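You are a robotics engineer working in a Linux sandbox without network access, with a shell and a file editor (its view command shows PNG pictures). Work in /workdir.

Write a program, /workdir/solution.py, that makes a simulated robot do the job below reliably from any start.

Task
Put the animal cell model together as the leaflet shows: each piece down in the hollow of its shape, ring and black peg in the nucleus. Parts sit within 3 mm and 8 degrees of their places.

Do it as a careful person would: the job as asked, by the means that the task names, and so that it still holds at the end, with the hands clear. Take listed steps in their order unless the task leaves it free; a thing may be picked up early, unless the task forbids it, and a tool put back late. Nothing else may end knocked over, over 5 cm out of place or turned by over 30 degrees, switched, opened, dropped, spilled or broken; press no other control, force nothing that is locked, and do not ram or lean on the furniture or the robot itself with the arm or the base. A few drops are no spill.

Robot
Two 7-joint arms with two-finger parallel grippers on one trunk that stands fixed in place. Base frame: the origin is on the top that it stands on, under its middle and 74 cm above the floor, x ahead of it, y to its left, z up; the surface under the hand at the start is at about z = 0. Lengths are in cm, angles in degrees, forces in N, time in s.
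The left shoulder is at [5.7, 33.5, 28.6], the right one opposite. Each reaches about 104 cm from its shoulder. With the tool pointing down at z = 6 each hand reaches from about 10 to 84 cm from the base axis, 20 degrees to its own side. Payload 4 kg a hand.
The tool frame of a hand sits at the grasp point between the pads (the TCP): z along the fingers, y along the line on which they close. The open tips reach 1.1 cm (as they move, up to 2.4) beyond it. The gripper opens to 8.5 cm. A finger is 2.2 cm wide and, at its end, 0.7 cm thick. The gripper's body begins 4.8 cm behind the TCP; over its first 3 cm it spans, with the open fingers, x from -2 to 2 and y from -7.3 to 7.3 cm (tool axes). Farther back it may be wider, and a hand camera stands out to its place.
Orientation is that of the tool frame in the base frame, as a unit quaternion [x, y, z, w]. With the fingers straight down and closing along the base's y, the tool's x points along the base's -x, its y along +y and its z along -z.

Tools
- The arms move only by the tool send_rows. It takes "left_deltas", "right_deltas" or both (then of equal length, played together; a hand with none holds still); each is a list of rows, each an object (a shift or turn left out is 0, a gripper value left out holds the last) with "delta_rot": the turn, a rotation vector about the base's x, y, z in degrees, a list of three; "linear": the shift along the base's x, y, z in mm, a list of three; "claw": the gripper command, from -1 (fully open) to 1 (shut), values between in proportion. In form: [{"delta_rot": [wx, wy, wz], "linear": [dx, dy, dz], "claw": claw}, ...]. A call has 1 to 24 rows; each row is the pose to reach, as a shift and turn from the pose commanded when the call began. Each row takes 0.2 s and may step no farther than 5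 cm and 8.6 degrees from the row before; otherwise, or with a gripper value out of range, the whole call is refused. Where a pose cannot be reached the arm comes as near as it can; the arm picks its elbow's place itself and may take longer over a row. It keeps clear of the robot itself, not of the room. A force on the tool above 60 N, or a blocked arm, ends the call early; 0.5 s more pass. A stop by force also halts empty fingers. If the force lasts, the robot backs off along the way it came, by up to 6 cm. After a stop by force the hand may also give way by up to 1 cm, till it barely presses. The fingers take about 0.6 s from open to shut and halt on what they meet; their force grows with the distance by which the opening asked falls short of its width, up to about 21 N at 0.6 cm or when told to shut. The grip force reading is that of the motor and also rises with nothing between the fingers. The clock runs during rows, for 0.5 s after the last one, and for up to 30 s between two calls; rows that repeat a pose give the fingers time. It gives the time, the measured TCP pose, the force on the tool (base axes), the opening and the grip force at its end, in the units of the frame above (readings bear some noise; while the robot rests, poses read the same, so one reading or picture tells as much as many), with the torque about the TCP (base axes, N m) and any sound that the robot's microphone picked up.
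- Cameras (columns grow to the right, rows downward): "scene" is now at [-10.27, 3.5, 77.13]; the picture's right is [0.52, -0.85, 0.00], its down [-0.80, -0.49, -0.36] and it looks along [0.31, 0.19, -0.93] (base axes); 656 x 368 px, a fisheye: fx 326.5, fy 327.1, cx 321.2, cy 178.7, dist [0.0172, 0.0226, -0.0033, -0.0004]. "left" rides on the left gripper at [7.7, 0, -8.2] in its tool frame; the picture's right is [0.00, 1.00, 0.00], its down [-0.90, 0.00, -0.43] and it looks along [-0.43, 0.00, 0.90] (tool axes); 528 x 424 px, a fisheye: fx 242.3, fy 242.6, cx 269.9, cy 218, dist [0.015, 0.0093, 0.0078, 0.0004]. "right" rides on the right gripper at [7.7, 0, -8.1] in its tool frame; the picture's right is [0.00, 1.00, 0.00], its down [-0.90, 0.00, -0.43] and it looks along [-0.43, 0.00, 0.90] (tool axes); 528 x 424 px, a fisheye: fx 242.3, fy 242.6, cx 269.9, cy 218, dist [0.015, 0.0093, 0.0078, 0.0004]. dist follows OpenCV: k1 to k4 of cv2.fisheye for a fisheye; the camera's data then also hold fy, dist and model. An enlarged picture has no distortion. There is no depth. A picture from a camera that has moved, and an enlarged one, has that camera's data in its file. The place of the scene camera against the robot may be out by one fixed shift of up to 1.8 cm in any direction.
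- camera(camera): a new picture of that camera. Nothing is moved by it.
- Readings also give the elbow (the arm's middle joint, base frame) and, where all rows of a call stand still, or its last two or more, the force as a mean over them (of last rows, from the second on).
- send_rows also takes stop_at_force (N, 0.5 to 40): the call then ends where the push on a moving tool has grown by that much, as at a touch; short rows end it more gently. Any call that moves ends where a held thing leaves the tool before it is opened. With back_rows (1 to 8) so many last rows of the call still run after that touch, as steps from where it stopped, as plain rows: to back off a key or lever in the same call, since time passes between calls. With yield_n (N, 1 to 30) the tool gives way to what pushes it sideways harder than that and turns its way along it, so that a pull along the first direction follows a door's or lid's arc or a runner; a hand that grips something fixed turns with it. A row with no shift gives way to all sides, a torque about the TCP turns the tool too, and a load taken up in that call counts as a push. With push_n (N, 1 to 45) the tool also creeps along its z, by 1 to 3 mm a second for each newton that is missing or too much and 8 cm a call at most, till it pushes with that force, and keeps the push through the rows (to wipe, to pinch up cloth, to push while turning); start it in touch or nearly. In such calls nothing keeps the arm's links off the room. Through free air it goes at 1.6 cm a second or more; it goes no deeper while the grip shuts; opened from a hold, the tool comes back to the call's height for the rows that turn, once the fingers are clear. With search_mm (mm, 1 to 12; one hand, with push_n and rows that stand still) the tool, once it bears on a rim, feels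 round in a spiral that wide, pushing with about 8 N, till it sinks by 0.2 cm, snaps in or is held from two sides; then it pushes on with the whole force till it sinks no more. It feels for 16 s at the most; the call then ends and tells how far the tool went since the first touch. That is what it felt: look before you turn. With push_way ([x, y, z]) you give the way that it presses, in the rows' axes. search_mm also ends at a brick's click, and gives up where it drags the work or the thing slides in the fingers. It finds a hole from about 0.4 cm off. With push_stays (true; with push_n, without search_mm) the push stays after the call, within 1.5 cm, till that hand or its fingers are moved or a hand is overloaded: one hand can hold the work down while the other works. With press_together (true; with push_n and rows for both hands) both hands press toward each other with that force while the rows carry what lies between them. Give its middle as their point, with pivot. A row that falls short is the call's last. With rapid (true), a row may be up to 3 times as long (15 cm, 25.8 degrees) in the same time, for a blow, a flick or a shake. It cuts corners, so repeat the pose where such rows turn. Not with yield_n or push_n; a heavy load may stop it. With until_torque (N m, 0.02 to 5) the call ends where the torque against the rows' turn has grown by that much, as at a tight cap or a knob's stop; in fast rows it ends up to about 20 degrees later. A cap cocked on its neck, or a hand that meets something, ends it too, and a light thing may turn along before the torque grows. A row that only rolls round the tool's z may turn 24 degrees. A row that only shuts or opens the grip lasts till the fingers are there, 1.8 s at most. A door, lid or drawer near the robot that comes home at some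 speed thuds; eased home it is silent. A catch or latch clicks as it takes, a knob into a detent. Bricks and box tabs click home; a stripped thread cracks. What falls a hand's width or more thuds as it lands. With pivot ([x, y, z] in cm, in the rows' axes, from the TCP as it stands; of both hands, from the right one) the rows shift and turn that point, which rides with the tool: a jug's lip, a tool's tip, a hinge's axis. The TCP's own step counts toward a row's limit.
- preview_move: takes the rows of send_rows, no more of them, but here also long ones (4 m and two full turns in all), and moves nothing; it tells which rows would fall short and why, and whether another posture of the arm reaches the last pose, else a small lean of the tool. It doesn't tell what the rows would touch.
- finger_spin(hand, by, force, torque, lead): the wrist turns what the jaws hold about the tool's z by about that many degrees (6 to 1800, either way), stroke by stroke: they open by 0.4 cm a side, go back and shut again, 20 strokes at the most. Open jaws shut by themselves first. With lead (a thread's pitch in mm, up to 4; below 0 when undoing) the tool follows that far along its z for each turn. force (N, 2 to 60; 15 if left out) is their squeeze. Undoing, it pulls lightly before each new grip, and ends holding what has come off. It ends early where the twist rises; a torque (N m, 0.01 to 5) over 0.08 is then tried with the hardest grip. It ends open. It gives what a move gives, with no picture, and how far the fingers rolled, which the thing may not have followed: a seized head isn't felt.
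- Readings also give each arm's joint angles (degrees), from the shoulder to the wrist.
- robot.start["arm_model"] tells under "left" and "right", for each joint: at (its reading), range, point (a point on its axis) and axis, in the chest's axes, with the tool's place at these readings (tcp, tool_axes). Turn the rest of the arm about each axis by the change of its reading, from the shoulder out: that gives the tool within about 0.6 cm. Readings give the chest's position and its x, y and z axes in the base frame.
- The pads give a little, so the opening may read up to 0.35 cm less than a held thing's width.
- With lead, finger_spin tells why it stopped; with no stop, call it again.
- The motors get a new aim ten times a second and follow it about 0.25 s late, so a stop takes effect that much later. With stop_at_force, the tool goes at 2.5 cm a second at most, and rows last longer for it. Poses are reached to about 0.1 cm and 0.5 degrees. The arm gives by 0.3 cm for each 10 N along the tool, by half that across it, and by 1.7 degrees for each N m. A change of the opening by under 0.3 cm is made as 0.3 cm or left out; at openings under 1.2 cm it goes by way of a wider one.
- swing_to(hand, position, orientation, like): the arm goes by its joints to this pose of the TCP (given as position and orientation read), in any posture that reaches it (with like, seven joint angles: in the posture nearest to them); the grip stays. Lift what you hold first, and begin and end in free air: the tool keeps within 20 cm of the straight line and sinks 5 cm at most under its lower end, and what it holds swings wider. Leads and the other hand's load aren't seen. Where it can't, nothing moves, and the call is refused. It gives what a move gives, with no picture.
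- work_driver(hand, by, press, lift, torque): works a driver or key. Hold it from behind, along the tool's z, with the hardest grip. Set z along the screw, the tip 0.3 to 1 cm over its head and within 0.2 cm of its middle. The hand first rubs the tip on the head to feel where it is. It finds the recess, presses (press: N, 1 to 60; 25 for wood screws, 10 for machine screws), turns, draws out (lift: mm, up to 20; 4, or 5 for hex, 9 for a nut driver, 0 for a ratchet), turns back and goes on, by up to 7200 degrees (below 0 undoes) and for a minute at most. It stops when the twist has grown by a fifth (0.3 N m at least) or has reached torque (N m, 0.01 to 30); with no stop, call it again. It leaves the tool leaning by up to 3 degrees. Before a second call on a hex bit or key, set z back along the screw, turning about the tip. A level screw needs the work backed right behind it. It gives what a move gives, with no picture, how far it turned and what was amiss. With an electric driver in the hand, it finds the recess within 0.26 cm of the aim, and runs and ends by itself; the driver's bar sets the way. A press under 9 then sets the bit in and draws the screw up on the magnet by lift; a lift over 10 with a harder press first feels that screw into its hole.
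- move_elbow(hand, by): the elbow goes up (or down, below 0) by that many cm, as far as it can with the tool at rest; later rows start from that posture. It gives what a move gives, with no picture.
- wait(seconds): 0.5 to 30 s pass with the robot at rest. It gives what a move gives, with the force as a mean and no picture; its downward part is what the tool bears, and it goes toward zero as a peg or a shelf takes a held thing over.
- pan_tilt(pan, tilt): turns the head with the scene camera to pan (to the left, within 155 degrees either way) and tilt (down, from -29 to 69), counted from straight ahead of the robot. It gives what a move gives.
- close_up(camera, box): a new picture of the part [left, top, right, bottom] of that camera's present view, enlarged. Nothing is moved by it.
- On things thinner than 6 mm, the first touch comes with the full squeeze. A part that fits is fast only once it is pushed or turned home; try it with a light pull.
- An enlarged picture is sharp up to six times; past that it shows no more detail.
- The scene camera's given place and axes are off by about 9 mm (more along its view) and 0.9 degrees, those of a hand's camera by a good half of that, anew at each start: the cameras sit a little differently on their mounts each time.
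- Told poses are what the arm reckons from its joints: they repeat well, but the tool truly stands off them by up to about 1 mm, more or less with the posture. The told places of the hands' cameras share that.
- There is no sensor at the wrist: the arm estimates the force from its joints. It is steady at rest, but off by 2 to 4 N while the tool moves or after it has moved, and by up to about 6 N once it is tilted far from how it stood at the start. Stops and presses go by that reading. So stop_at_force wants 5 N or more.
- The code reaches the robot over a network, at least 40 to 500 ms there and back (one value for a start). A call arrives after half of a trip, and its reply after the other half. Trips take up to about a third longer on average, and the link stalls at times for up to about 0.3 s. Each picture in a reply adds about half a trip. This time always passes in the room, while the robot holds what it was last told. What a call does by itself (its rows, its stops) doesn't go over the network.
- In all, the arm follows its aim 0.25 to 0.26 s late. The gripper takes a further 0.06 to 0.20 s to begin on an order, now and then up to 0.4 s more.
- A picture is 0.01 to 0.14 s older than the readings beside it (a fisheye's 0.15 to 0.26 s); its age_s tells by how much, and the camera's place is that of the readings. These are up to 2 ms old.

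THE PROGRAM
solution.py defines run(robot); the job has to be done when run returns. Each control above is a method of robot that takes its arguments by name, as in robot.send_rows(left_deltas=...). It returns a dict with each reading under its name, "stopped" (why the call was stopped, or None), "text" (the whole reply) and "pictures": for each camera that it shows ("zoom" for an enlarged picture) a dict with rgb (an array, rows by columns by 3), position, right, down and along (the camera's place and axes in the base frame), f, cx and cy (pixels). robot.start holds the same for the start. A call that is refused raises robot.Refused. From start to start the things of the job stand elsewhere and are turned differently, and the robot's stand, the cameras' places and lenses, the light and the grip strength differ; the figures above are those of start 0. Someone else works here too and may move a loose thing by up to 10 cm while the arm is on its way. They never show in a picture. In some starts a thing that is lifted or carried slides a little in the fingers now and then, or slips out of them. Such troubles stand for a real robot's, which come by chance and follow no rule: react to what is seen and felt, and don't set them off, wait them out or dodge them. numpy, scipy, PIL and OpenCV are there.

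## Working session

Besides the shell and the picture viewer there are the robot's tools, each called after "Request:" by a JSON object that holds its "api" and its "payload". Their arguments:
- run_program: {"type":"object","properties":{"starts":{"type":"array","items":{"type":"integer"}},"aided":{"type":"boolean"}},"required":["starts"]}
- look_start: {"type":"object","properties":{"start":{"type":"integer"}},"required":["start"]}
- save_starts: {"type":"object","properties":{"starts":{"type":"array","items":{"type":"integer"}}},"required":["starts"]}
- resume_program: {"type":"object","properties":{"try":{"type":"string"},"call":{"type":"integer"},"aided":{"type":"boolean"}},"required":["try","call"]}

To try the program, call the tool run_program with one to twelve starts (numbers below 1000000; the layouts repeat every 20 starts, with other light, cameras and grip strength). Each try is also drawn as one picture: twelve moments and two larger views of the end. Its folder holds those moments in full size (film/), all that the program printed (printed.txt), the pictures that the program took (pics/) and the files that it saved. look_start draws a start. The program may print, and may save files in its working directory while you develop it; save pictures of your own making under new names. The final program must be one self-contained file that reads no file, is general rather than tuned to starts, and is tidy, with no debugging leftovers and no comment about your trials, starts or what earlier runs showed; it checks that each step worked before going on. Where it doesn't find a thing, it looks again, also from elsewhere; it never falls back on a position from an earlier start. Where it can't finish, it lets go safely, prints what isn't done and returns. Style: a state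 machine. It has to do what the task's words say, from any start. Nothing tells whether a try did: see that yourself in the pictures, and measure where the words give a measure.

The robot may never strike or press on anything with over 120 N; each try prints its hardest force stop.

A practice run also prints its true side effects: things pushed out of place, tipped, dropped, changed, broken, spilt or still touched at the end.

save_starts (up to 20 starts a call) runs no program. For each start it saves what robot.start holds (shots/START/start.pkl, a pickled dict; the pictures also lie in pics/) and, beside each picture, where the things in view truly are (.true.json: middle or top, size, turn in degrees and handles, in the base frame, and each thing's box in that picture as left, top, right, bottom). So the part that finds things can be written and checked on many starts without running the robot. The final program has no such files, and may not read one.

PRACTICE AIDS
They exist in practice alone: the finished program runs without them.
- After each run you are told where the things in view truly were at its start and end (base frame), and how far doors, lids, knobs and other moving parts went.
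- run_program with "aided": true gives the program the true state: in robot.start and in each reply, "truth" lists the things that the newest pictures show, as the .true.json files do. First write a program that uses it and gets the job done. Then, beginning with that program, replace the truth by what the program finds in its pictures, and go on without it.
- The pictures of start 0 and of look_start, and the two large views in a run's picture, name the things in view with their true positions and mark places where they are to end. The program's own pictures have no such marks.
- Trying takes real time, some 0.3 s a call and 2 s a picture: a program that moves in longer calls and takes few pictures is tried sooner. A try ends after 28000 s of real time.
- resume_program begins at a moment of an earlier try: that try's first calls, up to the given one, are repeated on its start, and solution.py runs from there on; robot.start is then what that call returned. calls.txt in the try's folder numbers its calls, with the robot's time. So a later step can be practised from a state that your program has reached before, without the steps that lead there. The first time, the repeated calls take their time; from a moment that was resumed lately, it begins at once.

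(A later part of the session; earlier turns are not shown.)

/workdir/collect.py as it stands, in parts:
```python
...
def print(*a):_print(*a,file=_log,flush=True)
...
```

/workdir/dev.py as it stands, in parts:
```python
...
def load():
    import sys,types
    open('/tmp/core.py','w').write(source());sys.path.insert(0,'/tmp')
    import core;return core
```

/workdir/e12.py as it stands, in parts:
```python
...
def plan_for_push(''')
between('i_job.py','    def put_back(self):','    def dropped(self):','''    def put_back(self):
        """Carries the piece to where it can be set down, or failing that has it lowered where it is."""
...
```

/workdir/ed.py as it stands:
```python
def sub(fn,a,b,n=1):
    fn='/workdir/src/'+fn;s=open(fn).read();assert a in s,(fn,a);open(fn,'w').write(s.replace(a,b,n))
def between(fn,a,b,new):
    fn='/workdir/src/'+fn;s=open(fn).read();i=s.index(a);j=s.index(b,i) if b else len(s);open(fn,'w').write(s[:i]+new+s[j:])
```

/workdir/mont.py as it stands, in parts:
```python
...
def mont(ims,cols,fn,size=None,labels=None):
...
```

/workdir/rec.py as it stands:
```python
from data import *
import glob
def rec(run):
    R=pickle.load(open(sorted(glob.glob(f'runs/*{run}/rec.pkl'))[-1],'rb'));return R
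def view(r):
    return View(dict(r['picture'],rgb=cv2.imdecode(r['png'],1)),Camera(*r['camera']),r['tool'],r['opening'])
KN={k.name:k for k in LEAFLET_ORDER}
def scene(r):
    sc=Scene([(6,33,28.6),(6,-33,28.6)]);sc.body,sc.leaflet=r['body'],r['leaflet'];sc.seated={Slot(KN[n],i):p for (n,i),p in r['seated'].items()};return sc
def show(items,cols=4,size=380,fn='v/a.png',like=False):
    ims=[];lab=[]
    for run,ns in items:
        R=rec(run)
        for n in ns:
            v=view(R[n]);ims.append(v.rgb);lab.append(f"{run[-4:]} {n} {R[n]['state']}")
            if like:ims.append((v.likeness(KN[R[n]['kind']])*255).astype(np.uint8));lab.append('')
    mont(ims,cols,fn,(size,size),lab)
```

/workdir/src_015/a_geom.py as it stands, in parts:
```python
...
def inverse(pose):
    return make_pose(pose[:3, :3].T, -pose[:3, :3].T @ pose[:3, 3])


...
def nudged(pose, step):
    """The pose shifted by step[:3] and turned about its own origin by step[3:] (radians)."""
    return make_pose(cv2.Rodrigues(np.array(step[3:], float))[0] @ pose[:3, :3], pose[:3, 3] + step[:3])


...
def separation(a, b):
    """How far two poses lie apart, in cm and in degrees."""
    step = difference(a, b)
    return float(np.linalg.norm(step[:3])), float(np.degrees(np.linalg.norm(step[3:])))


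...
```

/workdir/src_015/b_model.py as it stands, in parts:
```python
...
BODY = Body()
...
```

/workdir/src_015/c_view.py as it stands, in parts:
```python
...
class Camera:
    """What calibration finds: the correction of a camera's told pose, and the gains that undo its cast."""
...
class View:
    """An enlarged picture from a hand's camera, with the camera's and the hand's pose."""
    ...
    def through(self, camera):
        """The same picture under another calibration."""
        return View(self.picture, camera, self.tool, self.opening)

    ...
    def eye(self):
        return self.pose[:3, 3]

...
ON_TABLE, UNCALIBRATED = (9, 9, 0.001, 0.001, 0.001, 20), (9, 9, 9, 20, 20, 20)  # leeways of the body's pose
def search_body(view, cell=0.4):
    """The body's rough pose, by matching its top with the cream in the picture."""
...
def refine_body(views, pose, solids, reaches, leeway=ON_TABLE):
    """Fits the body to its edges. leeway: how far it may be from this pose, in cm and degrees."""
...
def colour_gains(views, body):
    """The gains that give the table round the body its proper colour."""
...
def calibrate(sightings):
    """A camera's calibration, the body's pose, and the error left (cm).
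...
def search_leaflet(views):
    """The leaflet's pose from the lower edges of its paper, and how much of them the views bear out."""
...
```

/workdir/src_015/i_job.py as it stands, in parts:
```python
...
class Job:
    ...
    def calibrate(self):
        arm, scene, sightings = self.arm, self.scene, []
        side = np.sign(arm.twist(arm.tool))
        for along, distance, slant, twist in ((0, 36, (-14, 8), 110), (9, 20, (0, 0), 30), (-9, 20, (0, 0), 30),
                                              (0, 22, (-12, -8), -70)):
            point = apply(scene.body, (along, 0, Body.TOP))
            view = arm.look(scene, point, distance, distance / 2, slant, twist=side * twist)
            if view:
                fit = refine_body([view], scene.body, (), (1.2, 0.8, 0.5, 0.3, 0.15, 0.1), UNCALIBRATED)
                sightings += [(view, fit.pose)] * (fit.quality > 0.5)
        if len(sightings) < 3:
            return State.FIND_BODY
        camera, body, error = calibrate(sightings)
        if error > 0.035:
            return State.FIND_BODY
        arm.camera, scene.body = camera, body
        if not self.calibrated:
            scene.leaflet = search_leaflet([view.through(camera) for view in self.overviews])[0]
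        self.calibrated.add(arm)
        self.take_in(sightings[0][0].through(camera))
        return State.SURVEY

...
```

View /workdir/runs/015_start324/film.png

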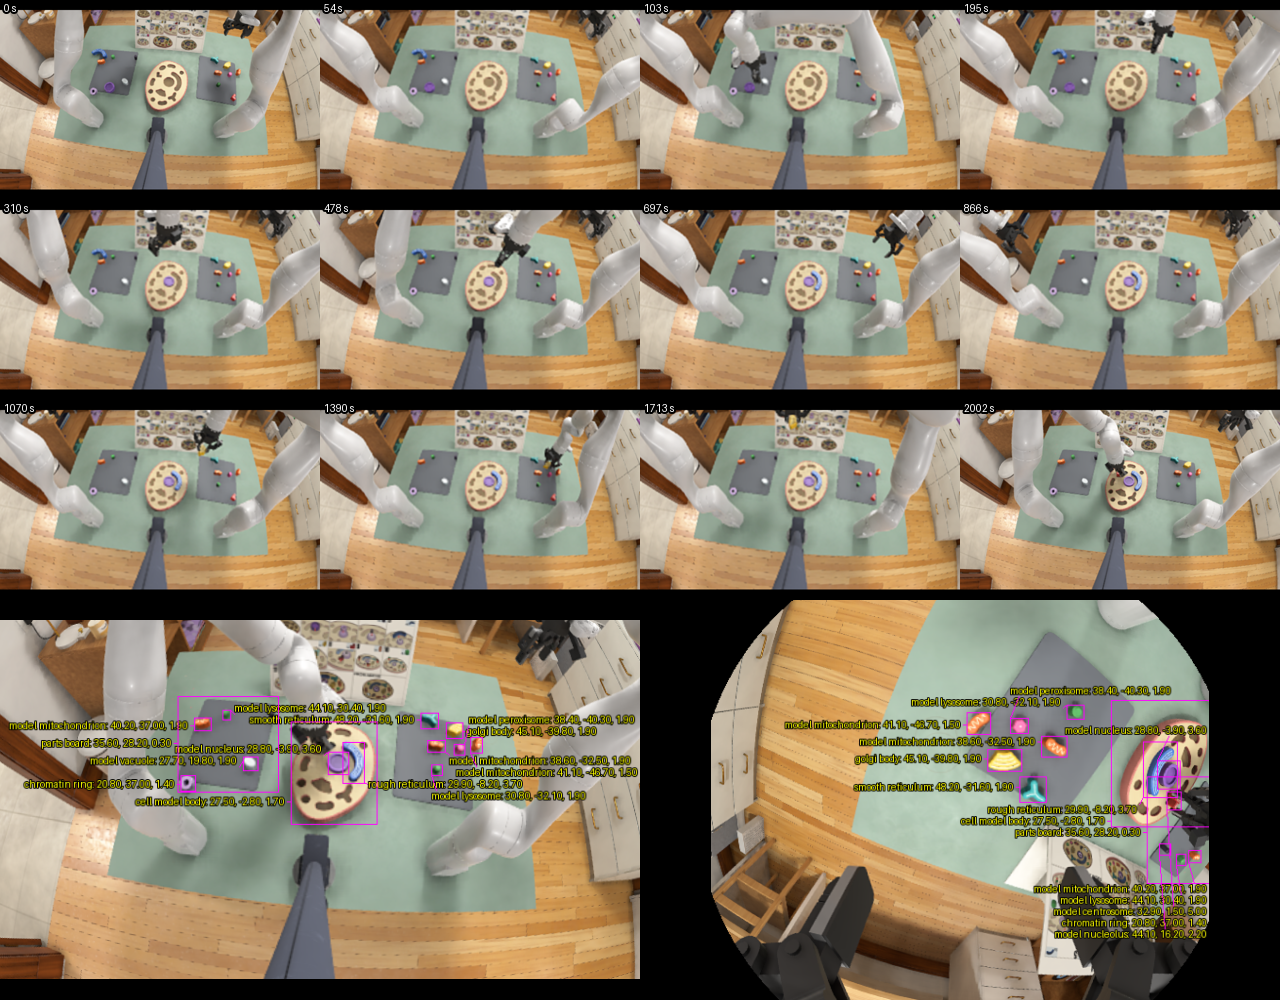

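```bash
cd /workdir && python3 - <<'E'
from rec import *
R=rec('015_start324')
print([(i,r['side'][0],r['state'][:4],r['kind'] and r['kind'][:4]) for i,r in enumerate(R[:70]) if r['state'] in('inspect','find_body','calibrate')])
ns=[i for i,r in enumerate(R[:70]) if r['state']=='inspect']
ims=[];lab=[]
for n in [0,1,11]+ns[:9]:
    v=view(R[n]);ims.append(v.rgb);lab.append(f"{n} {R[n]['side']} {R[n]['state']}")
mont(ims,4,'v/a.png',(320,320),lab)
E
cat src/c_view.py | sed -n 1,215p
```

```text
[(0, 'r', 'find', None), (1, 'r', 'cali', None), (2, 'r', 'cali', None), (3, 'r', 'cali', None), (4, 'r', 'cali', None), (11, 'l', 'cali', None), (12, 'l', 'cali', None), (13, 'l', 'cali', None), (14, 'l', 'cali', None), (21, 'r', 'insp', 'nucl'), (22, 'r', 'insp', 'nucl'), (49, 'r', 'insp', 'nucl'), (50, 'r', 'insp', 'nucl'), (51, 'l', 'insp', 'nucl'), (52, 'l', 'insp', 'nucl'), (57, 'r', 'insp', 'chro'), (58, 'r', 'insp', 'chro')]


# ---------------------------------------------------------------------------------------------
# Pictures
# ---------------------------------------------------------------------------------------------

def camera_pose(picture):
    axes = np.array([picture["right"], picture["down"], picture["along"]], float).T
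    return make_pose(Rotation.from_matrix(axes).as_matrix(), picture["position"])


def ramp(value, low, high):
    """0 at low, 1 at high, linear between."""
    return np.clip((value - low) / (high - low), 0, 1)


def sample(image, pixels, interpolation=cv2.INTER_LINEAR):
    pixels = np.asarray(pixels, np.float32)
    flat = pixels.reshape(-1, 2)
    padded = np.resize(flat, (-(-len(flat) // 256), 256, 2))
    values = cv2.remap(image, padded, None, interpolation, borderMode=cv2.BORDER_REPLICATE)
    return values.reshape(-1, *image.shape[2:])[:len(flat)].reshape(pixels.shape[:-1] + image.shape[2:])


def disc(diameter):
    return cv2.getStructuringElement(cv2.MORPH_ELLIPSE, (int(diameter) | 1,) * 2)


def contours_of(mask):
    return cv2.findContours(mask, cv2.RETR_EXTERNAL, cv2.CHAIN_APPROX_NONE)[0]


@dataclass
class Camera:
    """What calibration finds: the correction of a camera's told pose, and the gains that undo its cast."""
    correction: np.ndarray = field(default_factory=lambda: np.eye(4))
    gains: np.ndarray = field(default_factory=lambda: np.ones(3, np.float32))


class View:
    """An enlarged picture from a hand's camera, with the camera's and the hand's pose."""

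    def __init__(self, picture, camera, tool, opening):
        self.picture, self.gains = picture, camera.gains
        self.rgb = np.asarray(picture["rgb"])
        self.focal, self.centre = picture["f"], np.array([picture["cx"], picture["cy"]])
        self.size = np.array(self.rgb.shape[1::-1])
        self.told = camera_pose(picture)
        self.pose = self.told @ camera.correction
        self.tool, self.opening = tool, opening
        self.maps, self.patches = {}, {}

    def through(self, camera):
        """The same picture under another calibration."""
        return View(self.picture, camera, self.tool, self.opening)

    @property
    def eye(self):
        return self.pose[:3, 3]

    def project(self, points):
        local = (points - self.eye) @ self.pose[:3, :3]
        return local[..., :2] / np.maximum(local[..., 2:], 0.1) * self.focal + self.centre

    def rays(self, pixels):
        flat = (np.asarray(pixels, float) - self.centre) / self.focal
        return unit(np.concatenate([flat, np.ones_like(flat[..., :1])], -1) @ self.pose[:3, :3].T)

    def on_level(self, pixels, z):
        rays = self.rays(pixels)
        return self.eye + rays * (z - self.eye[2]) / np.minimum(rays[..., 2:], -0.01)

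    def scale(self, point):
        """Pixels per cm at this point."""
        return self.focal / max((point - self.eye) @ self.pose[:3, 2], 1.0)

    def shows(self, points, border=3, margin=0.1):
        """Which points lie in the picture and are not behind the hand."""
        pixels = self.project(points)
        inside = ((pixels > border) & (pixels < self.size - 1 - border)).all(-1)
        to_tool = inverse(self.tool)
        inside[inside] = ~Gripper.hides(apply(to_tool, self.eye), apply(to_tool, points[inside]),
                                        self.opening, margin)
        return inside

    @cached_property
    def smooth(self):
        """The picture without its cast. A channel that has run over counts as the brightest one."""
        image = cv2.GaussianBlur(self.rgb.astype(np.float32), (0, 0), 1.0)
        even = image * self.gains
        return even + (even.max(2, keepdims=True) - even) * ramp(image, 246, 253)

    @cached_property
    def logarithm(self):
        return np.log(self.smooth + 15)

    @cached_property
    def hsv(self):
        return np.moveaxis(cv2.cvtColor(cv2.GaussianBlur(self.smooth, (0, 0), 0.8) + 1, cv2.COLOR_RGB2HSV), -1, 0)

    @cached_property
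    def greenness(self):
        """About 0.01 on a board and 0.12 on the table."""
        r, g, b = np.moveaxis(cv2.GaussianBlur(self.smooth, (0, 0), 1.5) + 4, -1, 0)
        return 1 - (0.6 * r + 0.4 * b) / g

    @cached_property
    def middle_scale(self):
        return self.scale(self.on_level(self.size / 2, 2.0))

    def likeness(self, kind):
        """For each pixel, how much its colour is that of this kind of piece, from 0 to 1."""
        if kind not in self.maps:
            hue, saturation, value = self.hsv
            if kind is PEG:
                shade, dull = value / np.median(value), ramp(saturation, 0.4, 0.32)
                violet = ramp(self.greenness, -0.015, -0.035) * ramp(np.abs(hue - 295), 62, 52)
                by_others = self.grown(self.thick(violet * np.maximum(ramp(shade, 0.9, 1.1), 1 - dull), 0.3), 1.2)
                violet *= dull * ramp(shade + 0.45 * by_others, 1.1, 0.95)
                black = dull * ramp(shade, 0.41, 0.35) * ramp(self.greenness, 0.07, 0.05)
                result = np.maximum(violet, black * self.grown(self.thick(violet, 0.3), 1.5))
            elif kind.tint:
                low, high, outer, inner = kind.tint
                off = np.abs(wrapped(hue - (low + high) / 2)) - (high - low) / 2
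                least = outer + (inner - outer) * ramp(off, 0, (low - high) / 3)
                result = ramp(off, 2, -2) * ramp(saturation, 0.8 * least, 1.2 * least)
                paled = (off < 6) & (saturation > 0.7 * inner) & (value > min(1.1 * np.median(value), 225))
                if kind is RING:
                    result *= ramp(saturation, 0.34, 0.28)
                    paled = (paled | (saturation < 0.06)) & (saturation < 0.2) & (self.rgb.min(2) > 225)
                result = np.maximum(result, self.joined(result > 0.5, paled, 4.5 * kind.solid.radius ** 2))
            else:
                grey = ramp(self.greenness, 0.095, 0.065) * ramp(saturation, 0.2, 0.15)
                grey *= 1 - ramp(self.greenness, -0.03, -0.06) * (hue > 200)
                light = value / np.where(saturation > 0.22, 1.9, 1 - 0.32 * grey)
                small = cv2.resize(light, None, fx=4 / self.middle_scale, fy=4 / self.middle_scale)
                around = cv2.medianBlur(np.clip(small / 1.5, 0, 255).astype(np.uint8), 37) * 1.5
                result = grey * ramp(light / cv2.resize(around + 1, light.shape[::-1]), 1.15, 1.55)
            self.maps[kind] = (result * self.open_area).astype(np.float32)
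        return self.maps[kind]

    def joined(self, sure, doubtful, largest):
        """The doubtful pixels that form a patch with sure ones, of at most so many square cm."""
        count, parts, stats, _ = cv2.connectedComponentsWithStats((sure | doubtful).astype(np.uint8))
        area = stats[:, cv2.CC_STAT_AREA]
        share = np.bincount(parts[sure], minlength=count) / np.maximum(area, 1)
        return doubtful & ((share > 0.06) & (area < largest * self.middle_scale ** 2))[parts]

    def cover(self, solid, pose):
        """The pixels that a piece at this pose covers."""
        area = np.zeros(self.size[::-1], np.uint8)
        for z in np.linspace(-1, 1, 14) * (solid.height / 2 - 0.08):
            cv2.fillPoly(area, [self.project(apply(pose, at_height(solid.outline.points, z))).astype(np.int32)], 1)
        return cv2.morphologyEx(area, cv2.MORPH_CLOSE, disc(0.25 * self.middle_scale))

    def hull_of(self, points):
        """The pixels that a convex thing covers, given by points on it."""
        area = np.zeros(self.size[::-1], np.uint8)
        points = points[(points - self.eye) @ self.pose[:3, 2] > 1]
        if len(points) > 2:
            cv2.fillConvexPoly(area, cv2.convexHull(self.project(points).astype(np.int32)), 1)
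        return area

    def grown(self, area, by):
        return cv2.dilate(area, disc(2 * by * self.middle_scale))

    def thick(self, area, least):
        """The parts of an area that are at least so many cm wide."""
        return cv2.morphologyEx((area > 0.5).astype(np.uint8), cv2.MORPH_OPEN, disc(least * self.middle_scale))

    @cached_property
    def open_area(self):
        """The pixels that the hand leaves free."""
        boxes = np.vstack([Gripper.finger_boxes(self.opening), Gripper.PALM_BOXES[:1]])
        return sum(self.hull_of(apply(self.tool, box_points(low - 0.15, high + 0.15, 2.0))) for low, high in boxes) == 0

    @cached_property
    def cream(self):
        """The pixels that have the colour of the body's top."""
        r, g, b = np.moveaxis(self.smooth + 4, -1, 0)
        tinted = (g > 0.77 * r) & (g < 1.02 * r) & (b > 0.5 * g) & (b < 0.94 * g) & (g > 60)
        window = int(np.clip(3 * self.middle_scale, 9, 201)) | 1
        brightest = cv2.dilate(np.where(tinted, g, 0), np.ones((window, window), np.uint8))
        return tinted & (g > 0.66 * brightest) | (self.rgb.min(2) > 235)


@dataclass
class Fit:
    """A thing's pose, how well the pictures bear it out (0 to 1), and by how many edge points."""
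    pose: np.ndarray
    quality: float
    count: int


def hidden(view, points, solids, reach=6.0):
    """Which points are behind one of the solids, given as (solid, pose)."""
    rays = points[:, None] + unit(view.eye - points)[:, None] * np.arange(0.15, reach, 0.3)[:, None]
    result = np.zeros(len(points), bool)
    for solid, pose in solids:
        near = np.linalg.norm(points - pose[:3, 3], axis=1) < reach + solid.radius
        if near.any():
            result[near] |= solid.distance(apply(inverse(pose), rays[near])).min(1) < -0.02
    return result


def image_motion(view, points, normals, about):
    """How far points move along normals in the picture (px) for a step of nudged() about a centre."""
    local = (points - view.eye) @ view.pose[:3, :3]
    gradient = np.c_[normals, -(normals * local[:, :2]).sum(1) / local[:, 2]] * view.focal / local[:, 2:]
    gradient = gradient @ view.pose[:3, :3].T
    return np.c_[gradient, np.cross(points - about, gradient)]


def profiles(image, pixels, normals, reach, width=2):
    """Samples along the normals from -reach to reach px, each a mean along the edge."""
```

View /workdir/v/a.png

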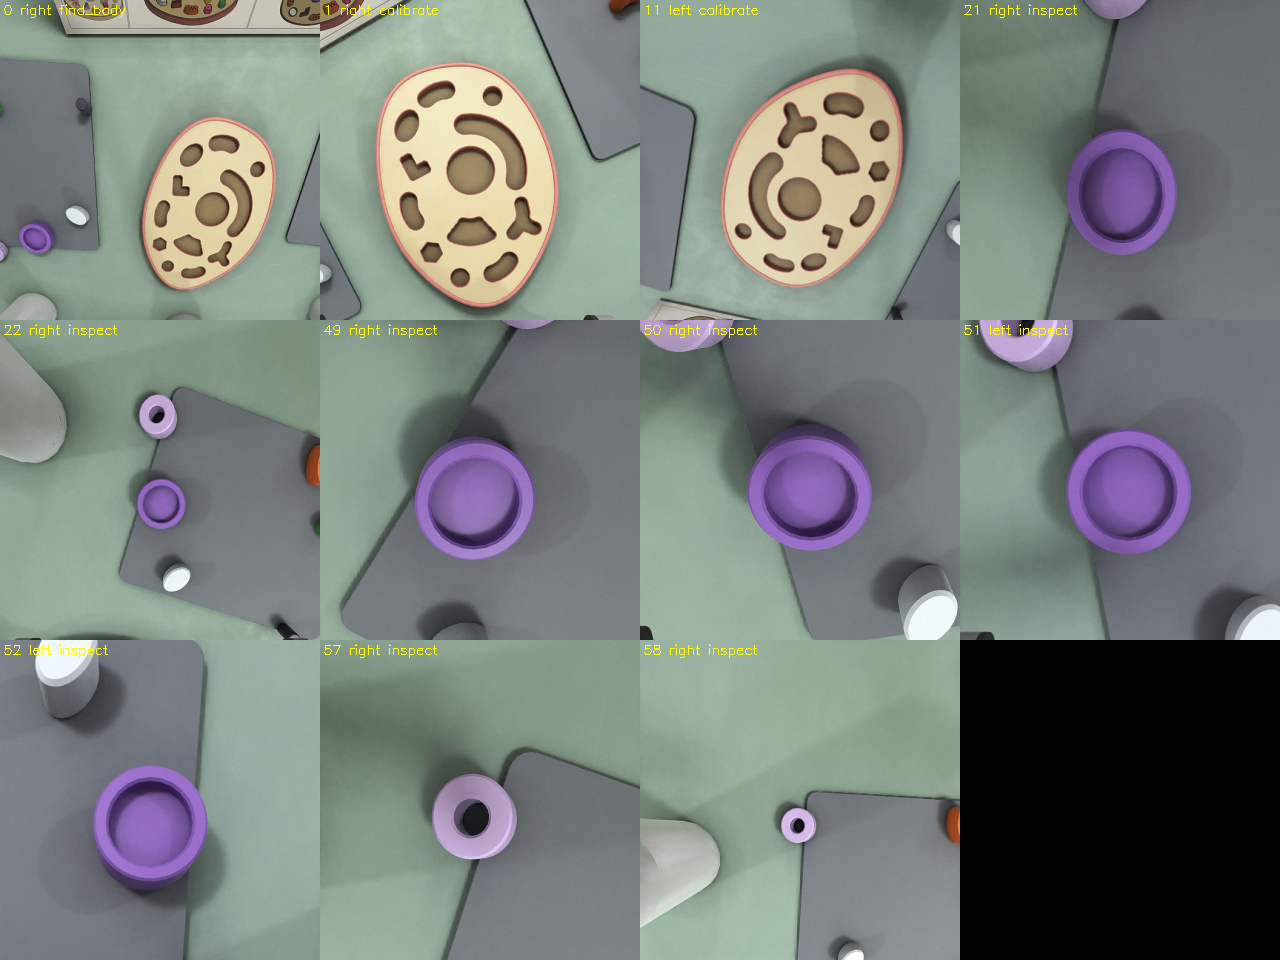

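```bash
cd /workdir && sed -n 215,389p src/c_view.py
```

```text
    """Samples along the normals from -reach to reach px, each a mean along the edge."""
    steps, across = np.arange(-reach, reach + 1), np.arange(-width, width + 1) * 1.5
    tangents = normals[:, ::-1] * (-1, 1)
    places = (pixels[:, None, None] + normals[:, None, None] * steps[:, None, None]
              + tangents[:, None, None] * across[:, None])
    return sample(image, places).mean(2)


def peak_of(values, allowed=True):
    """For each row, the column of its highest allowed value, to a fraction."""
    k = np.clip(np.where(allowed, values, -np.inf).argmax(1), 1, values.shape[1] - 2)
    before, at, after = (values[np.arange(len(k)), k + d] for d in (-1, 0, 1))
    return k + np.clip(0.5 * (after - before) / np.maximum(2 * at - before - after, 1e-9), -0.5, 0.5)


# ---------------------------------------------------------------------------------------------
# Finding the body, and calibrating a hand's camera on it
# ---------------------------------------------------------------------------------------------

LIP_BLUR = 0.5  # px by which blur draws a hollow's thin lip toward its dark inside
ON_TABLE, UNCALIBRATED = (9, 9, 0.001, 0.001, 0.001, 20), (9, 9, 9, 20, 20, 20)  # leeways of the body's pose


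def search_body(view, cell=0.4):
    """The body's rough pose, by matching its top with the cream in the picture."""
    low, count = np.array([-14.0, -50.0]), (220, 260)
    grid = np.dstack(np.meshgrid(*(np.arange(n) for n in count))) * cell + low
    pixels = view.project(np.dstack([grid, np.full(grid.shape[:2], Body.TOP)]))
    evidence = np.where(view.open_area, np.where(view.cream, 1, -1), 0).astype(np.float32)
    evidence = cv2.remap(cv2.blur(evidence, (3, 3)), pixels.astype(np.float32), None, cv2.INTER_LINEAR)
    half = int(17.5 / cell)
    patch = np.dstack(np.meshgrid(*[np.arange(-half, half + 1) * cell] * 2))
    best = (-np.inf, None)
    for yaw in range(0, 360, 3):
        local = patch @ turn(Z_AXIS, yaw)[:2, :2]
        edge = BODY.plate.distance(local)
        template = np.where(edge < 0, np.where(BODY.from_hollows(local) < Body.LIP, -1.5, 1), -1.0 * (edge < 2))
        scores = cv2.matchTemplate(evidence, template.astype(np.float32), cv2.TM_CCORR)
        _, score, _, corner = cv2.minMaxLoc(scores)
        if score > best[0]:
            best = (score, flat_pose(*((np.array(corner) + half) * cell + low), 0, yaw))
    return best[1]


def body_edges(view, pose, reach, solids=()):
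    """Where the cream top ends, near the edges expected at this pose.

    Returns the model's points, the normals in the picture, the pixels found, and how many were sought.
    """
    points = apply(pose, BODY.edge_points)
    outward = BODY.edge_outward @ pose[:3, :3].T
    index = np.flatnonzero(view.shows(points - 0.2 * outward, 6, 0.25) & view.shows(points, 6, 0.25))
    for solid, place in solids:  # the lips of filled hollows lie in shadow
        index = index[solid.distance(apply(inverse(place), points[index] - (0, 0, 0.5))) > 0.45]
    index = index[~hidden(view, points[index] - 0.2 * outward[index], solids)]
    index = index[~hidden(view, points[index] + 0.05 * outward[index], solids)]
    if not len(index):
        return np.zeros((0, 3)), np.zeros((0, 2)), np.zeros((0, 2)), 0
    points, outward = points[index], outward[index]
    pixels = view.project(points)
    along = unit(view.project(points + 0.01 * np.cross(Z_AXIS, outward)) - pixels)
    normals = along[:, ::-1] * (1, -1)
    normals *= np.sign((normals * (view.project(points + 0.01 * outward) - pixels)).sum(1))[:, None]
    scale = view.scale(points.mean(0))
    lead = max(4, int(0.1 * scale))
    span = int(reach * scale) + 2 + lead
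    green = profiles(view.smooth[..., 1], pixels, normals, span, 1)
    cream = profiles(view.cream.astype(np.float32), pixels, normals, span, 1)
    ratio = green[:, lead:] / (green[:, :-lead] + 1)
    crossing = (ratio[:, 1:] < 0.82) & (ratio[:, :-1] >= 0.82) & (cream[:, 1:-lead] > 0.6)
    k = np.where(crossing, np.abs(np.arange(crossing.shape[1]) + lead - span), np.inf).argmin(1)
    found = crossing[np.arange(len(k)), k]
    columns = np.arange(green.shape[1]) - (k + lead)[:, None]
    offset = peak_of(-np.gradient(green, axis=1), (columns >= 0) & (columns <= 3)) - span
    offset -= LIP_BLUR * BODY.on_lip[index]
    return BODY.edge_points[index][found], normals[found], (pixels + normals * offset[:, None])[found], len(index)


def stiffness_of(leeway):
    return (0.1 / np.r_[leeway[:3], np.radians(leeway[3:])]) ** 2


def robust_step(motion, offsets, spread, stiffness, pull, weights=1.0):
    """The step that best explains the offsets, with outliers beyond the spread weighed down."""
    step = np.zeros(motion.shape[1])
    for _ in range(6):
        weight = weights / (1 + ((offsets - motion @ step) / spread) ** 2) ** 2
        step = np.linalg.solve((motion.T * weight) @ motion + np.diag(stiffness),
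                               (motion.T * weight) @ offsets + stiffness * pull)
        spread = spread * 0.9
    return step


def refine_body(views, pose, solids, reaches, leeway=ON_TABLE):
    """Fits the body to its edges. leeway: how far it may be from this pose, in cm and degrees."""
    expected, stiffness = pose, stiffness_of(leeway)
    for reach in reaches:
        motion, offsets, sought = [], [], 0
        for view in views:
            model, normals, pixels, count = body_edges(view, pose, reach, solids)
            points = apply(pose, model)
            scale = view.scale(points.mean(0)) if len(points) else 1.0
            motion.append(image_motion(view, points, normals, pose[:3, 3]) / scale)
            offsets.append(((pixels - view.project(points)) * normals).sum(1) / scale)
            sought += count
        motion, offsets = np.vstack(motion), np.concatenate(offsets)
        step = robust_step(motion, offsets, reach, stiffness, difference(expected, pose))
        pose = nudged(pose, step)
    fitting = int((np.abs(offsets - motion @ step) < 0.06).sum())
    return Fit(pose, fitting / max(sought, 1), fitting)


TABLE_COLOUR = np.array([0.905, 1, 0.875], np.float32)


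def colour_gains(views, body):
    """The gains that give the table round the body its proper colour."""
    points = apply(body, at_height(BODY.plate.middles + 2 * BODY.plate.normals, 0))
    points = [points[view.shows(points) & ~hidden(view, points, [(BODY, body)])] for view in views]
    colours = np.vstack([sample(view.smooth, view.project(seen)) for view, seen in zip(views, points) if len(seen)]) + 1
    colours = colours / colours[:, 1:2]
    table = colours[colours[:, 0] + colours[:, 2] < 1.9]
    return TABLE_COLOUR / np.median(table, 0) if len(table) > 20 else np.ones(3, np.float32)


def calibrate(sightings):
    """A camera's calibration, the body's pose, and the error left (cm).

    A sighting is a view and the body's pose in all six freedoms as that view alone shows it.
    """
    found = [body_edges(view, pose, 0.1)[:3] for view, pose in sightings]
    first = sightings[0][1]

    def unpack(x):
        return nudged(np.eye(4), x[:6]), flat_pose(*x[6:])

    def errors(x):
        correction, body = unpack(x)
        parts = [x[:3] * 0.3, x[3:6] * 15, [x[8] * 5]]
        for (view, _), (model, normals, pixels) in zip(sightings, found):
            local = apply(inverse(view.told @ correction) @ body, model)
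            miss = local[:, :2] / local[:, 2:] * view.focal + view.centre - pixels
            parts.append(0.06 * np.arcsinh((miss * normals).sum(1) * local[:, 2] / view.focal / 0.06))
        return np.concatenate(parts)

    fit = least_squares(errors, np.r_[np.zeros(6), first[:2, 3], 0, yaw_of(first)], x_scale="jac")
    correction, body = unpack(fit.x)
    gains = colour_gains([view for view, _ in sightings], body)
    return Camera(correction, gains), body, float(np.median(np.abs(fit.fun)))


def search_leaflet(views):
    """The leaflet's pose from the lower edges of its paper, and how much of them the views bear out."""
    across, up = np.arange(-20.0, 21, 2), np.arange(1.0, 16, 1.5)

    def border(inset):
        side = np.full(len(up), Leaflet.WIDTH / 2 - inset)
        return Leaflet.on_face(np.r_[across, side, -side], np.r_[np.full(len(across), inset + 0.35), up, up])

    papers = []
    for view in views:
        _, saturation, value = view.hsv
        table = np.median(value[view.greenness >= np.percentile(view.greenness, 85)])
        paper = ramp(view.greenness, 0.08, 0.04) * ramp(saturation, 0.32, 0.22) * ramp(value / table, 0.78, 0.95)
        papers.append(np.pad(np.where(view.open_area, paper, np.nan), 1, constant_values=np.nan).astype(np.float32))
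    best = np.array([50.0, 5.0, 0.0])
    for spans, steps, inset in (((14, 22, 12), (0.8, 0.8, 3), 0.7), ((1, 1, 3), (0.2, 0.2, 0.5), 0.2)):
        grid = best + np.array(list(product(*(np.arange(-a, a + 0.01, b) for a, b in zip(spans, steps)))))
        turns = Rotation.from_rotvec(np.radians(grid[:, 2:]) * Z_AXIS).as_matrix().transpose(0, 2, 1)
        inner, outer = (border(d) @ turns + at_height(grid[:, :2], 0)[:, None] for d in (inset, -inset))
        contrast = np.array([sample(paper, view.project(inner) + 1) - sample(paper, view.project(outer) + 1)
                             for view, paper in zip(views, papers)])
        k = np.nansum(contrast, (0, 2)).argmax()
        best, share = grid[k], np.nan_to_num(contrast[:, k]).max(0).mean()
    return flat_pose(*best[:2], 0, best[2]), float(share)
```

```bash
cd /workdir && grep -h ' cal ' runs/01[0-5]_*/log.txt | python3 -c "
import sys,re,numpy as np
A=[];G=[]
for l in sys.stdin:
    b=re.findall(r'\[(.*?)\]',l);A.append(eval(b[0]));G.append(eval(b[2]))
A=np.array(A);G=np.array(G);print(len(A),A.mean(0).round(2),A.std(0).round(2),np.abs(A).max(0));print(np.sort(A[:,2]).round(1)[[0,1,2,3,4,5,-6,-5,-4,-3,-2,-1]])
print(G.mean(0).round(3),G.std(0).round(3));print(np.sort(G[:,0])[[0,1,2,3,4,-4,-3,-2,-1]],np.sort(G[:,2])[[0,1,2,3,4,-4,-3,-2,-1]])
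"
cat > t25.py <<'E'
from rec import *
import sys,glob
for d in sorted(glob.glob('runs/01[45]_*/rec.pkl')):
    R=pickle.load(open(d,'rb'));out=[]
    for side in('right','left'):
        cal=[r for r in R if r['state']=='calibrate' and r['side']==side][:4]
        nxt=next(r for r in R if r['state']=='survey' and r['side']==side)
        vs=[view(r).through(Camera(nxt['camera'][0])) for r in cal]
        g=colour_gains(vs,nxt['body'])
        out.append(f"{nxt['camera'][0][2,3]:5.2f} {np.round(nxt['camera'][1][[0,2]],2)} {np.round(g[[0,2]],2)}")
    print(d[5:17],*out)
E
python3 t25.py
```

```text
120 [-0.01  0.1  -0.16 -0.03  0.   -0.  ] [0.32 0.32 0.65 0.33 0.33 0.33] [0.95 0.8  2.47 0.87 0.92 0.85]
[-1.7 -1.4 -1.4 -1.3 -1.3 -1.3  1.   1.2  1.2  1.2  1.5  2.5]
[1.002 1.    0.981] [0.045 0.    0.042]
[0.85 0.92 0.93 0.93 0.93 1.11 1.11 1.12 1.12] [0.88 0.9  0.91 0.91 0.91 1.08 1.08 1.08 1.11]
014_start221  0.45 [0.94 1.07] [0.95 1.07] -0.41 [0.94 1.08] [0.93 1.08]
014_start222 -0.69 [0.96 1.03] [0.95 1.03]  1.16 [0.99 1.03] [0.99 1.03]
014_start224  0.27 [1.01 0.97] [1.01 0.97] -0.99 [0.96 0.97] [0.96 0.97]
014_start226 -1.12 [1.02 0.95] [1.02 0.95] -0.24 [0.97 0.98] [0.96 0.98]
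014_start227  0.57 [1.04 0.95] [1.05 0.94] -0.27 [1.04 0.93] [1.03 0.93]
014_start229 -0.44 [1.04 0.94] [1.04 0.94] -0.30 [1.04 0.91] [1.04 0.91]
014_start230 -0.19 [1.03 0.97] [1.03 0.97]  0.75 [0.98 0.99] [0.99 1.  ]
014_start231 -0.11 [1.   1.03] [1.   1.03] -0.63 [1.06 0.99] [1.06 0.99]
014_start232 -0.08 [1.   1.01] [0.98 1.01]  0.10 [1.01 1.02] [1.   1.02]
014_start234 -0.63 [0.93 1.02] [0.93 1.02] -0.20 [0.96 1.  ] [0.96 1.  ]
014_start235 -1.43 [1.   0.98] [0.99 0.98] -0.72 [0.96 1.  ] [0.96 1.  ]
014_start239  0.29 [1.03 0.98] [1.03 0.98] -0.19 [1.02 0.98] [1.02 0.98]
015_start300 -0.54 [1.01 0.97] [1.01 0.97] -0.22 [0.98 0.97] [0.98 0.97]
015_start303 -0.57 [1.02 0.92] [1.02 0.92] -0.98 [1.05 0.98] [1.05 0.98]
015_start305 -0.47 [0.92 1.08] [0.92 1.08]  0.07 [0.93 1.08] [0.93 1.08]
015_start308  0.94 [0.96 0.99] [0.97 0.98] -0.78 [1.08 0.92] [1.07 0.92]
015_start313  0.07 [0.99 0.94] [1.   0.94] -0.24 [1.04 0.93] [1.03 0.93]
015_start314  0.66 [1.06 0.96] [1.07 0.94] -1.17 [1.01 0.97] [1.   0.97]
015_start316 -0.16 [1.11 0.88] [1.12 0.88]  0.49 [0.96 0.93] [0.97 0.93]
015_start317  1.21 [1.01 0.99] [1.02 0.98] -0.57 [1.   0.96] [0.99 0.96]
015_start318  0.96 [0.98 1.02] [1.   1.02] -0.62 [1.03 1.  ] [1.02 1.01]
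015_start319  0.24 [1.05 0.95] [1.05 0.95]  0.37 [1.04 0.96] [1.04 0.96]
015_start324  2.47 [0.85 1.11] [1.03 0.97] -0.17 [1.02 0.95] [1.02 0.95]
015_start326  0.02 [0.94 1.04] [0.93 1.04] -0.22 [0.93 1.04] [0.93 1.04]
```

```bash
cd /workdir && cat > e13.py <<'E'
from ed import *
sub('c_view.py','gains = colour_gains([view for view, _ in sightings], body)','gains = colour_gains([view.through(Camera(correction)) for view, _ in sightings], body)')
sub('c_view.py','BODY.plate.middles + 2 * BODY.plate.normals','BODY.plate.middles + 2.5 * BODY.plate.normals')
E
python3 e13.py; cat > t26.py <<'E'
from rec import *
import sys,glob
from multiprocessing import Pool
def job(a):
    d,side,sh=a
    R=pickle.load(open(d,'rb'))
    cal=[r for r in R if r['state']=='calibrate' and r['side']==side][:4]
    nxt=next(r for r in R if r['state']=='survey' and r['side']==side)
    C=nxt['camera'][0];want=nudged(np.eye(4),np.r_[sh[:3],np.radians(sh[3:])])
    def fake(r):
        v=view(r);T=v.told@C@inverse(want)
        p=dict(v.picture,position=T[:3,3],right=T[:3,0],down=T[:3,1],along=T[:3,2])
        return View(p,Camera(),v.tool,v.opening)
    body=nxt['body'];s=''
    if side=='right':
        v=fake(R[0]);b=refine_body([v],search_body(v),(),(0.8,0.5,0.3,0.2)).pose
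        f=refine_body([v],b,(),(0.4,0.3,0.2,0.15),UNCALIBRATED);body=refine_body([v],b,(),(0.8,0.4,0.3,0.2)).pose
        g=colour_gains([v],body);lf,share=search_leaflet([v.through(Camera(np.eye(4),g))])
        s=f"loc q{f.quality:.2f} g{np.abs(g-nxt['camera'][1]).max():.2f} lf{share:.2f}"
    S=[]
    for r in cal:
        v=fake(r);f=refine_body([v],body,(),(1.2,0.8,0.5,0.3,0.15,0.1),UNCALIBRATED);s+=f" {f.quality:.2f}"
        if f.quality>0.5:S.append((v,f.pose))
    if len(S)>=3:
        c,b,e=calibrate(S);s+=f" e{e:.3f} d{separation(c.correction,want)[0]:.2f} g{np.abs(c.gains-nxt['camera'][1]).max():.2f}"
    else:s+=' FAIL'
    return f"{d[5:17]} {side[0]} {sh} {s}"
ds=['runs/015_start%d/rec.pkl'%n for n in(300,305,316,318)]
with Pool(4) as p:
    for o in p.map(job,[(d,s,sh) for sh in([0,0,3,0,0,0],[0,0,-3,0,0,0],[1.1,-1,-2,1,1,0]) for d in ds for s in('right','left')]):print(o)
E
python3 t26.py
```

```text
015_start300 r [0, 0, 3, 0, 0, 0] loc q1.00 g0.01 lf0.52 1.00 1.00 0.95 0.96 e0.012 d0.02 g0.00
015_start300 l [0, 0, 3, 0, 0, 0]  1.00 0.93 0.96 0.95 e0.018 d0.01 g0.01
015_start305 r [0, 0, 3, 0, 0, 0] loc q1.00 g0.01 lf0.41 1.00 1.00 1.00 0.21 e0.009 d0.15 g0.00
015_start305 l [0, 0, 3, 0, 0, 0]  1.00 0.93 0.95 0.93 e0.014 d0.01 g0.00
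015_start316 r [0, 0, 3, 0, 0, 0] loc q0.99 g0.00 lf0.48 0.82 0.92 0.96 0.82 e0.015 d0.02 g0.01
015_start316 l [0, 0, 3, 0, 0, 0]  1.00 0.99 0.95 0.97 e0.014 d0.01 g0.01
015_start318 r [0, 0, 3, 0, 0, 0] loc q1.00 g0.01 lf0.47 1.00 1.00 0.99 0.19 e0.015 d0.16 g0.03
015_start318 l [0, 0, 3, 0, 0, 0]  1.00 0.92 0.98 0.98 e0.014 d0.01 g0.00
015_start300 r [0, 0, -3, 0, 0, 0] loc q1.00 g0.00 lf0.47 1.00 0.99 0.93 0.96 e0.012 d0.01 g0.00
015_start300 l [0, 0, -3, 0, 0, 0]  1.00 0.91 0.96 0.94 e0.018 d0.01 g0.01
015_start305 r [0, 0, -3, 0, 0, 0] loc q1.00 g0.01 lf0.42 1.00 1.00 1.00 0.93 e0.012 d0.01 g0.01
015_start305 l [0, 0, -3, 0, 0, 0]  1.00 0.93 0.95 0.93 e0.014 d0.02 g0.00
015_start316 r [0, 0, -3, 0, 0, 0] loc q0.99 g0.01 lf0.43 0.82 0.92 0.90 0.83 e0.015 d0.02 g0.01
015_start316 l [0, 0, -3, 0, 0, 0]  1.00 0.99 0.95 0.97 e0.014 d0.01 g0.01
015_start318 r [0, 0, -3, 0, 0, 0] loc q1.00 g0.02 lf0.40 1.00 0.99 0.98 0.15 e0.016 d0.13 g0.03
015_start318 l [0, 0, -3, 0, 0, 0]  1.00 0.92 0.98 0.98 e0.013 d0.01 g0.00
015_start300 r [1.1, -1, -2, 1, 1, 0] loc q1.00 g0.00 lf0.43 0.20 0.99 0.95 0.06 FAIL
015_start300 l [1.1, -1, -2, 1, 1, 0]  1.00 0.28 0.96 0.15 FAIL
015_start305 r [1.1, -1, -2, 1, 1, 0] loc q1.00 g0.01 lf0.45 1.00 1.00 1.00 0.12 e0.010 d0.16 g0.00
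015_start305 l [1.1, -1, -2, 1, 1, 0]  0.08 0.93 0.96 0.93 e0.012 d0.09 g0.00
015_start316 r [1.1, -1, -2, 1, 1, 0] loc q0.99 g0.01 lf0.48 0.04 0.92 0.92 0.15 FAIL
015_start316 l [1.1, -1, -2, 1, 1, 0]  0.05 0.09 0.96 0.98 FAIL
015_start318 r [1.1, -1, -2, 1, 1, 0] loc q1.00 g0.02 lf0.51 0.72 1.00 0.98 0.04 e0.016 d0.14 g0.03
015_start318 l [1.1, -1, -2, 1, 1, 0]  0.12 0.15 0.98 0.99 FAIL
```

```bash
cd /workdir && cat > e14.py <<'E'
from ed import *
sub('c_view.py','''TABLE_COLOUR = ''','''def body_as_shown(view, expected):
    """Fits the body in all six freedoms to one view of a camera that is not yet calibrated."""
    reaches = (1.2, 1.2, 0.8, 0.5, 0.3, 0.15, 0.1)
    fit = refine_body([view], expected, (), reaches, UNCALIBRATED)
    return fit if fit.quality > 0.6 else refine_body([view], search_body(view), (), reaches, UNCALIBRATED)


TABLE_COLOUR = ''')
sub('i_job.py','fit = refine_body([view], scene.body, (), (1.2, 0.8, 0.5, 0.3, 0.15, 0.1), UNCALIBRATED)','fit = body_as_shown(view, scene.body)')
E
python3 e14.py; sed -i 's/f=refine_body(\[v\],body,(),(1.2,0.8,0.5,0.3,0.15,0.1),UNCALIBRATED)/f=body_as_shown(v,body)/; s/\[0,0,-3,0,0,0\],/[-1.1,1,2.5,-1,-1,1],/' t26.py; python3 t26.py
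```

```text
015_start300 r [0, 0, 3, 0, 0, 0] loc q1.00 g0.01 lf0.52 1.00 1.00 0.95 0.97 e0.012 d0.02 g0.00
015_start300 l [0, 0, 3, 0, 0, 0]  1.00 0.93 0.96 0.95 e0.018 d0.01 g0.01
015_start305 r [0, 0, 3, 0, 0, 0] loc q1.00 g0.01 lf0.41 1.00 1.00 1.00 0.14 e0.010 d0.15 g0.00
015_start305 l [0, 0, 3, 0, 0, 0]  1.00 0.93 0.95 0.93 e0.014 d0.01 g0.00
015_start316 r [0, 0, 3, 0, 0, 0] loc q0.99 g0.00 lf0.48 0.82 0.92 0.96 0.82 e0.015 d0.02 g0.01
015_start316 l [0, 0, 3, 0, 0, 0]  1.00 0.99 0.95 0.97 e0.014 d0.01 g0.01
015_start318 r [0, 0, 3, 0, 0, 0] loc q1.00 g0.01 lf0.47 1.00 1.00 0.99 1.00 e0.015 d0.01 g0.02
015_start318 l [0, 0, 3, 0, 0, 0]  1.00 0.92 0.98 0.98 e0.014 d0.01 g0.00
015_start300 r [-1.1, 1, 2.5, -1, -1, 1] loc q1.00 g0.01 lf0.57 1.00 0.99 0.96 0.96 e0.012 d0.01 g0.00
015_start300 l [-1.1, 1, 2.5, -1, -1, 1]  1.00 0.92 0.96 0.95 e0.019 d0.01 g0.01
015_start305 r [-1.1, 1, 2.5, -1, -1, 1] loc q1.00 g0.01 lf0.44 1.00 1.00 1.00 0.94 e0.012 d0.01 g0.01
015_start305 l [-1.1, 1, 2.5, -1, -1, 1]  1.00 0.93 0.96 0.93 e0.014 d0.01 g0.00
015_start316 r [-1.1, 1, 2.5, -1, -1, 1] loc q0.99 g0.00 lf0.45 0.82 0.93 0.93 0.83 e0.016 d0.01 g0.01
015_start316 l [-1.1, 1, 2.5, -1, -1, 1]  1.00 0.99 0.96 0.98 e0.014 d0.01 g0.01
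015_start318 r [-1.1, 1, 2.5, -1, -1, 1] loc q1.00 g0.02 lf0.36 1.00 1.00 0.98 1.00 e0.015 d0.01 g0.02
015_start318 l [-1.1, 1, 2.5, -1, -1, 1]  1.00 0.90 0.98 0.98 e0.014 d0.02 g0.00
015_start300 r [1.1, -1, -2, 1, 1, 0] loc q1.00 g0.00 lf0.43 1.00 0.99 0.95 0.96 e0.012 d0.00 g0.00
015_start300 l [1.1, -1, -2, 1, 1, 0]  1.00 0.95 0.96 0.95 e0.018 d0.00 g0.01
015_start305 r [1.1, -1, -2, 1, 1, 0] loc q1.00 g0.01 lf0.45 1.00 1.00 1.00 0.94 e0.012 d0.01 g0.01
015_start305 l [1.1, -1, -2, 1, 1, 0]  1.00 0.93 0.96 0.93 e0.015 d0.01 g0.00
015_start316 r [1.1, -1, -2, 1, 1, 0] loc q0.99 g0.01 lf0.48 0.82 0.92 0.92 0.82 e0.016 d0.01 g0.01
015_start316 l [1.1, -1, -2, 1, 1, 0]  1.00 0.99 0.96 0.97 e0.013 d0.01 g0.01
015_start318 r [1.1, -1, -2, 1, 1, 0] loc q1.00 g0.02 lf0.51 1.00 1.00 0.98 1.00 e0.015 d0.01 g0.02
015_start318 l [1.1, -1, -2, 1, 1, 0]  1.00 0.95 0.98 0.99 e0.013 d0.00 g0.00
```

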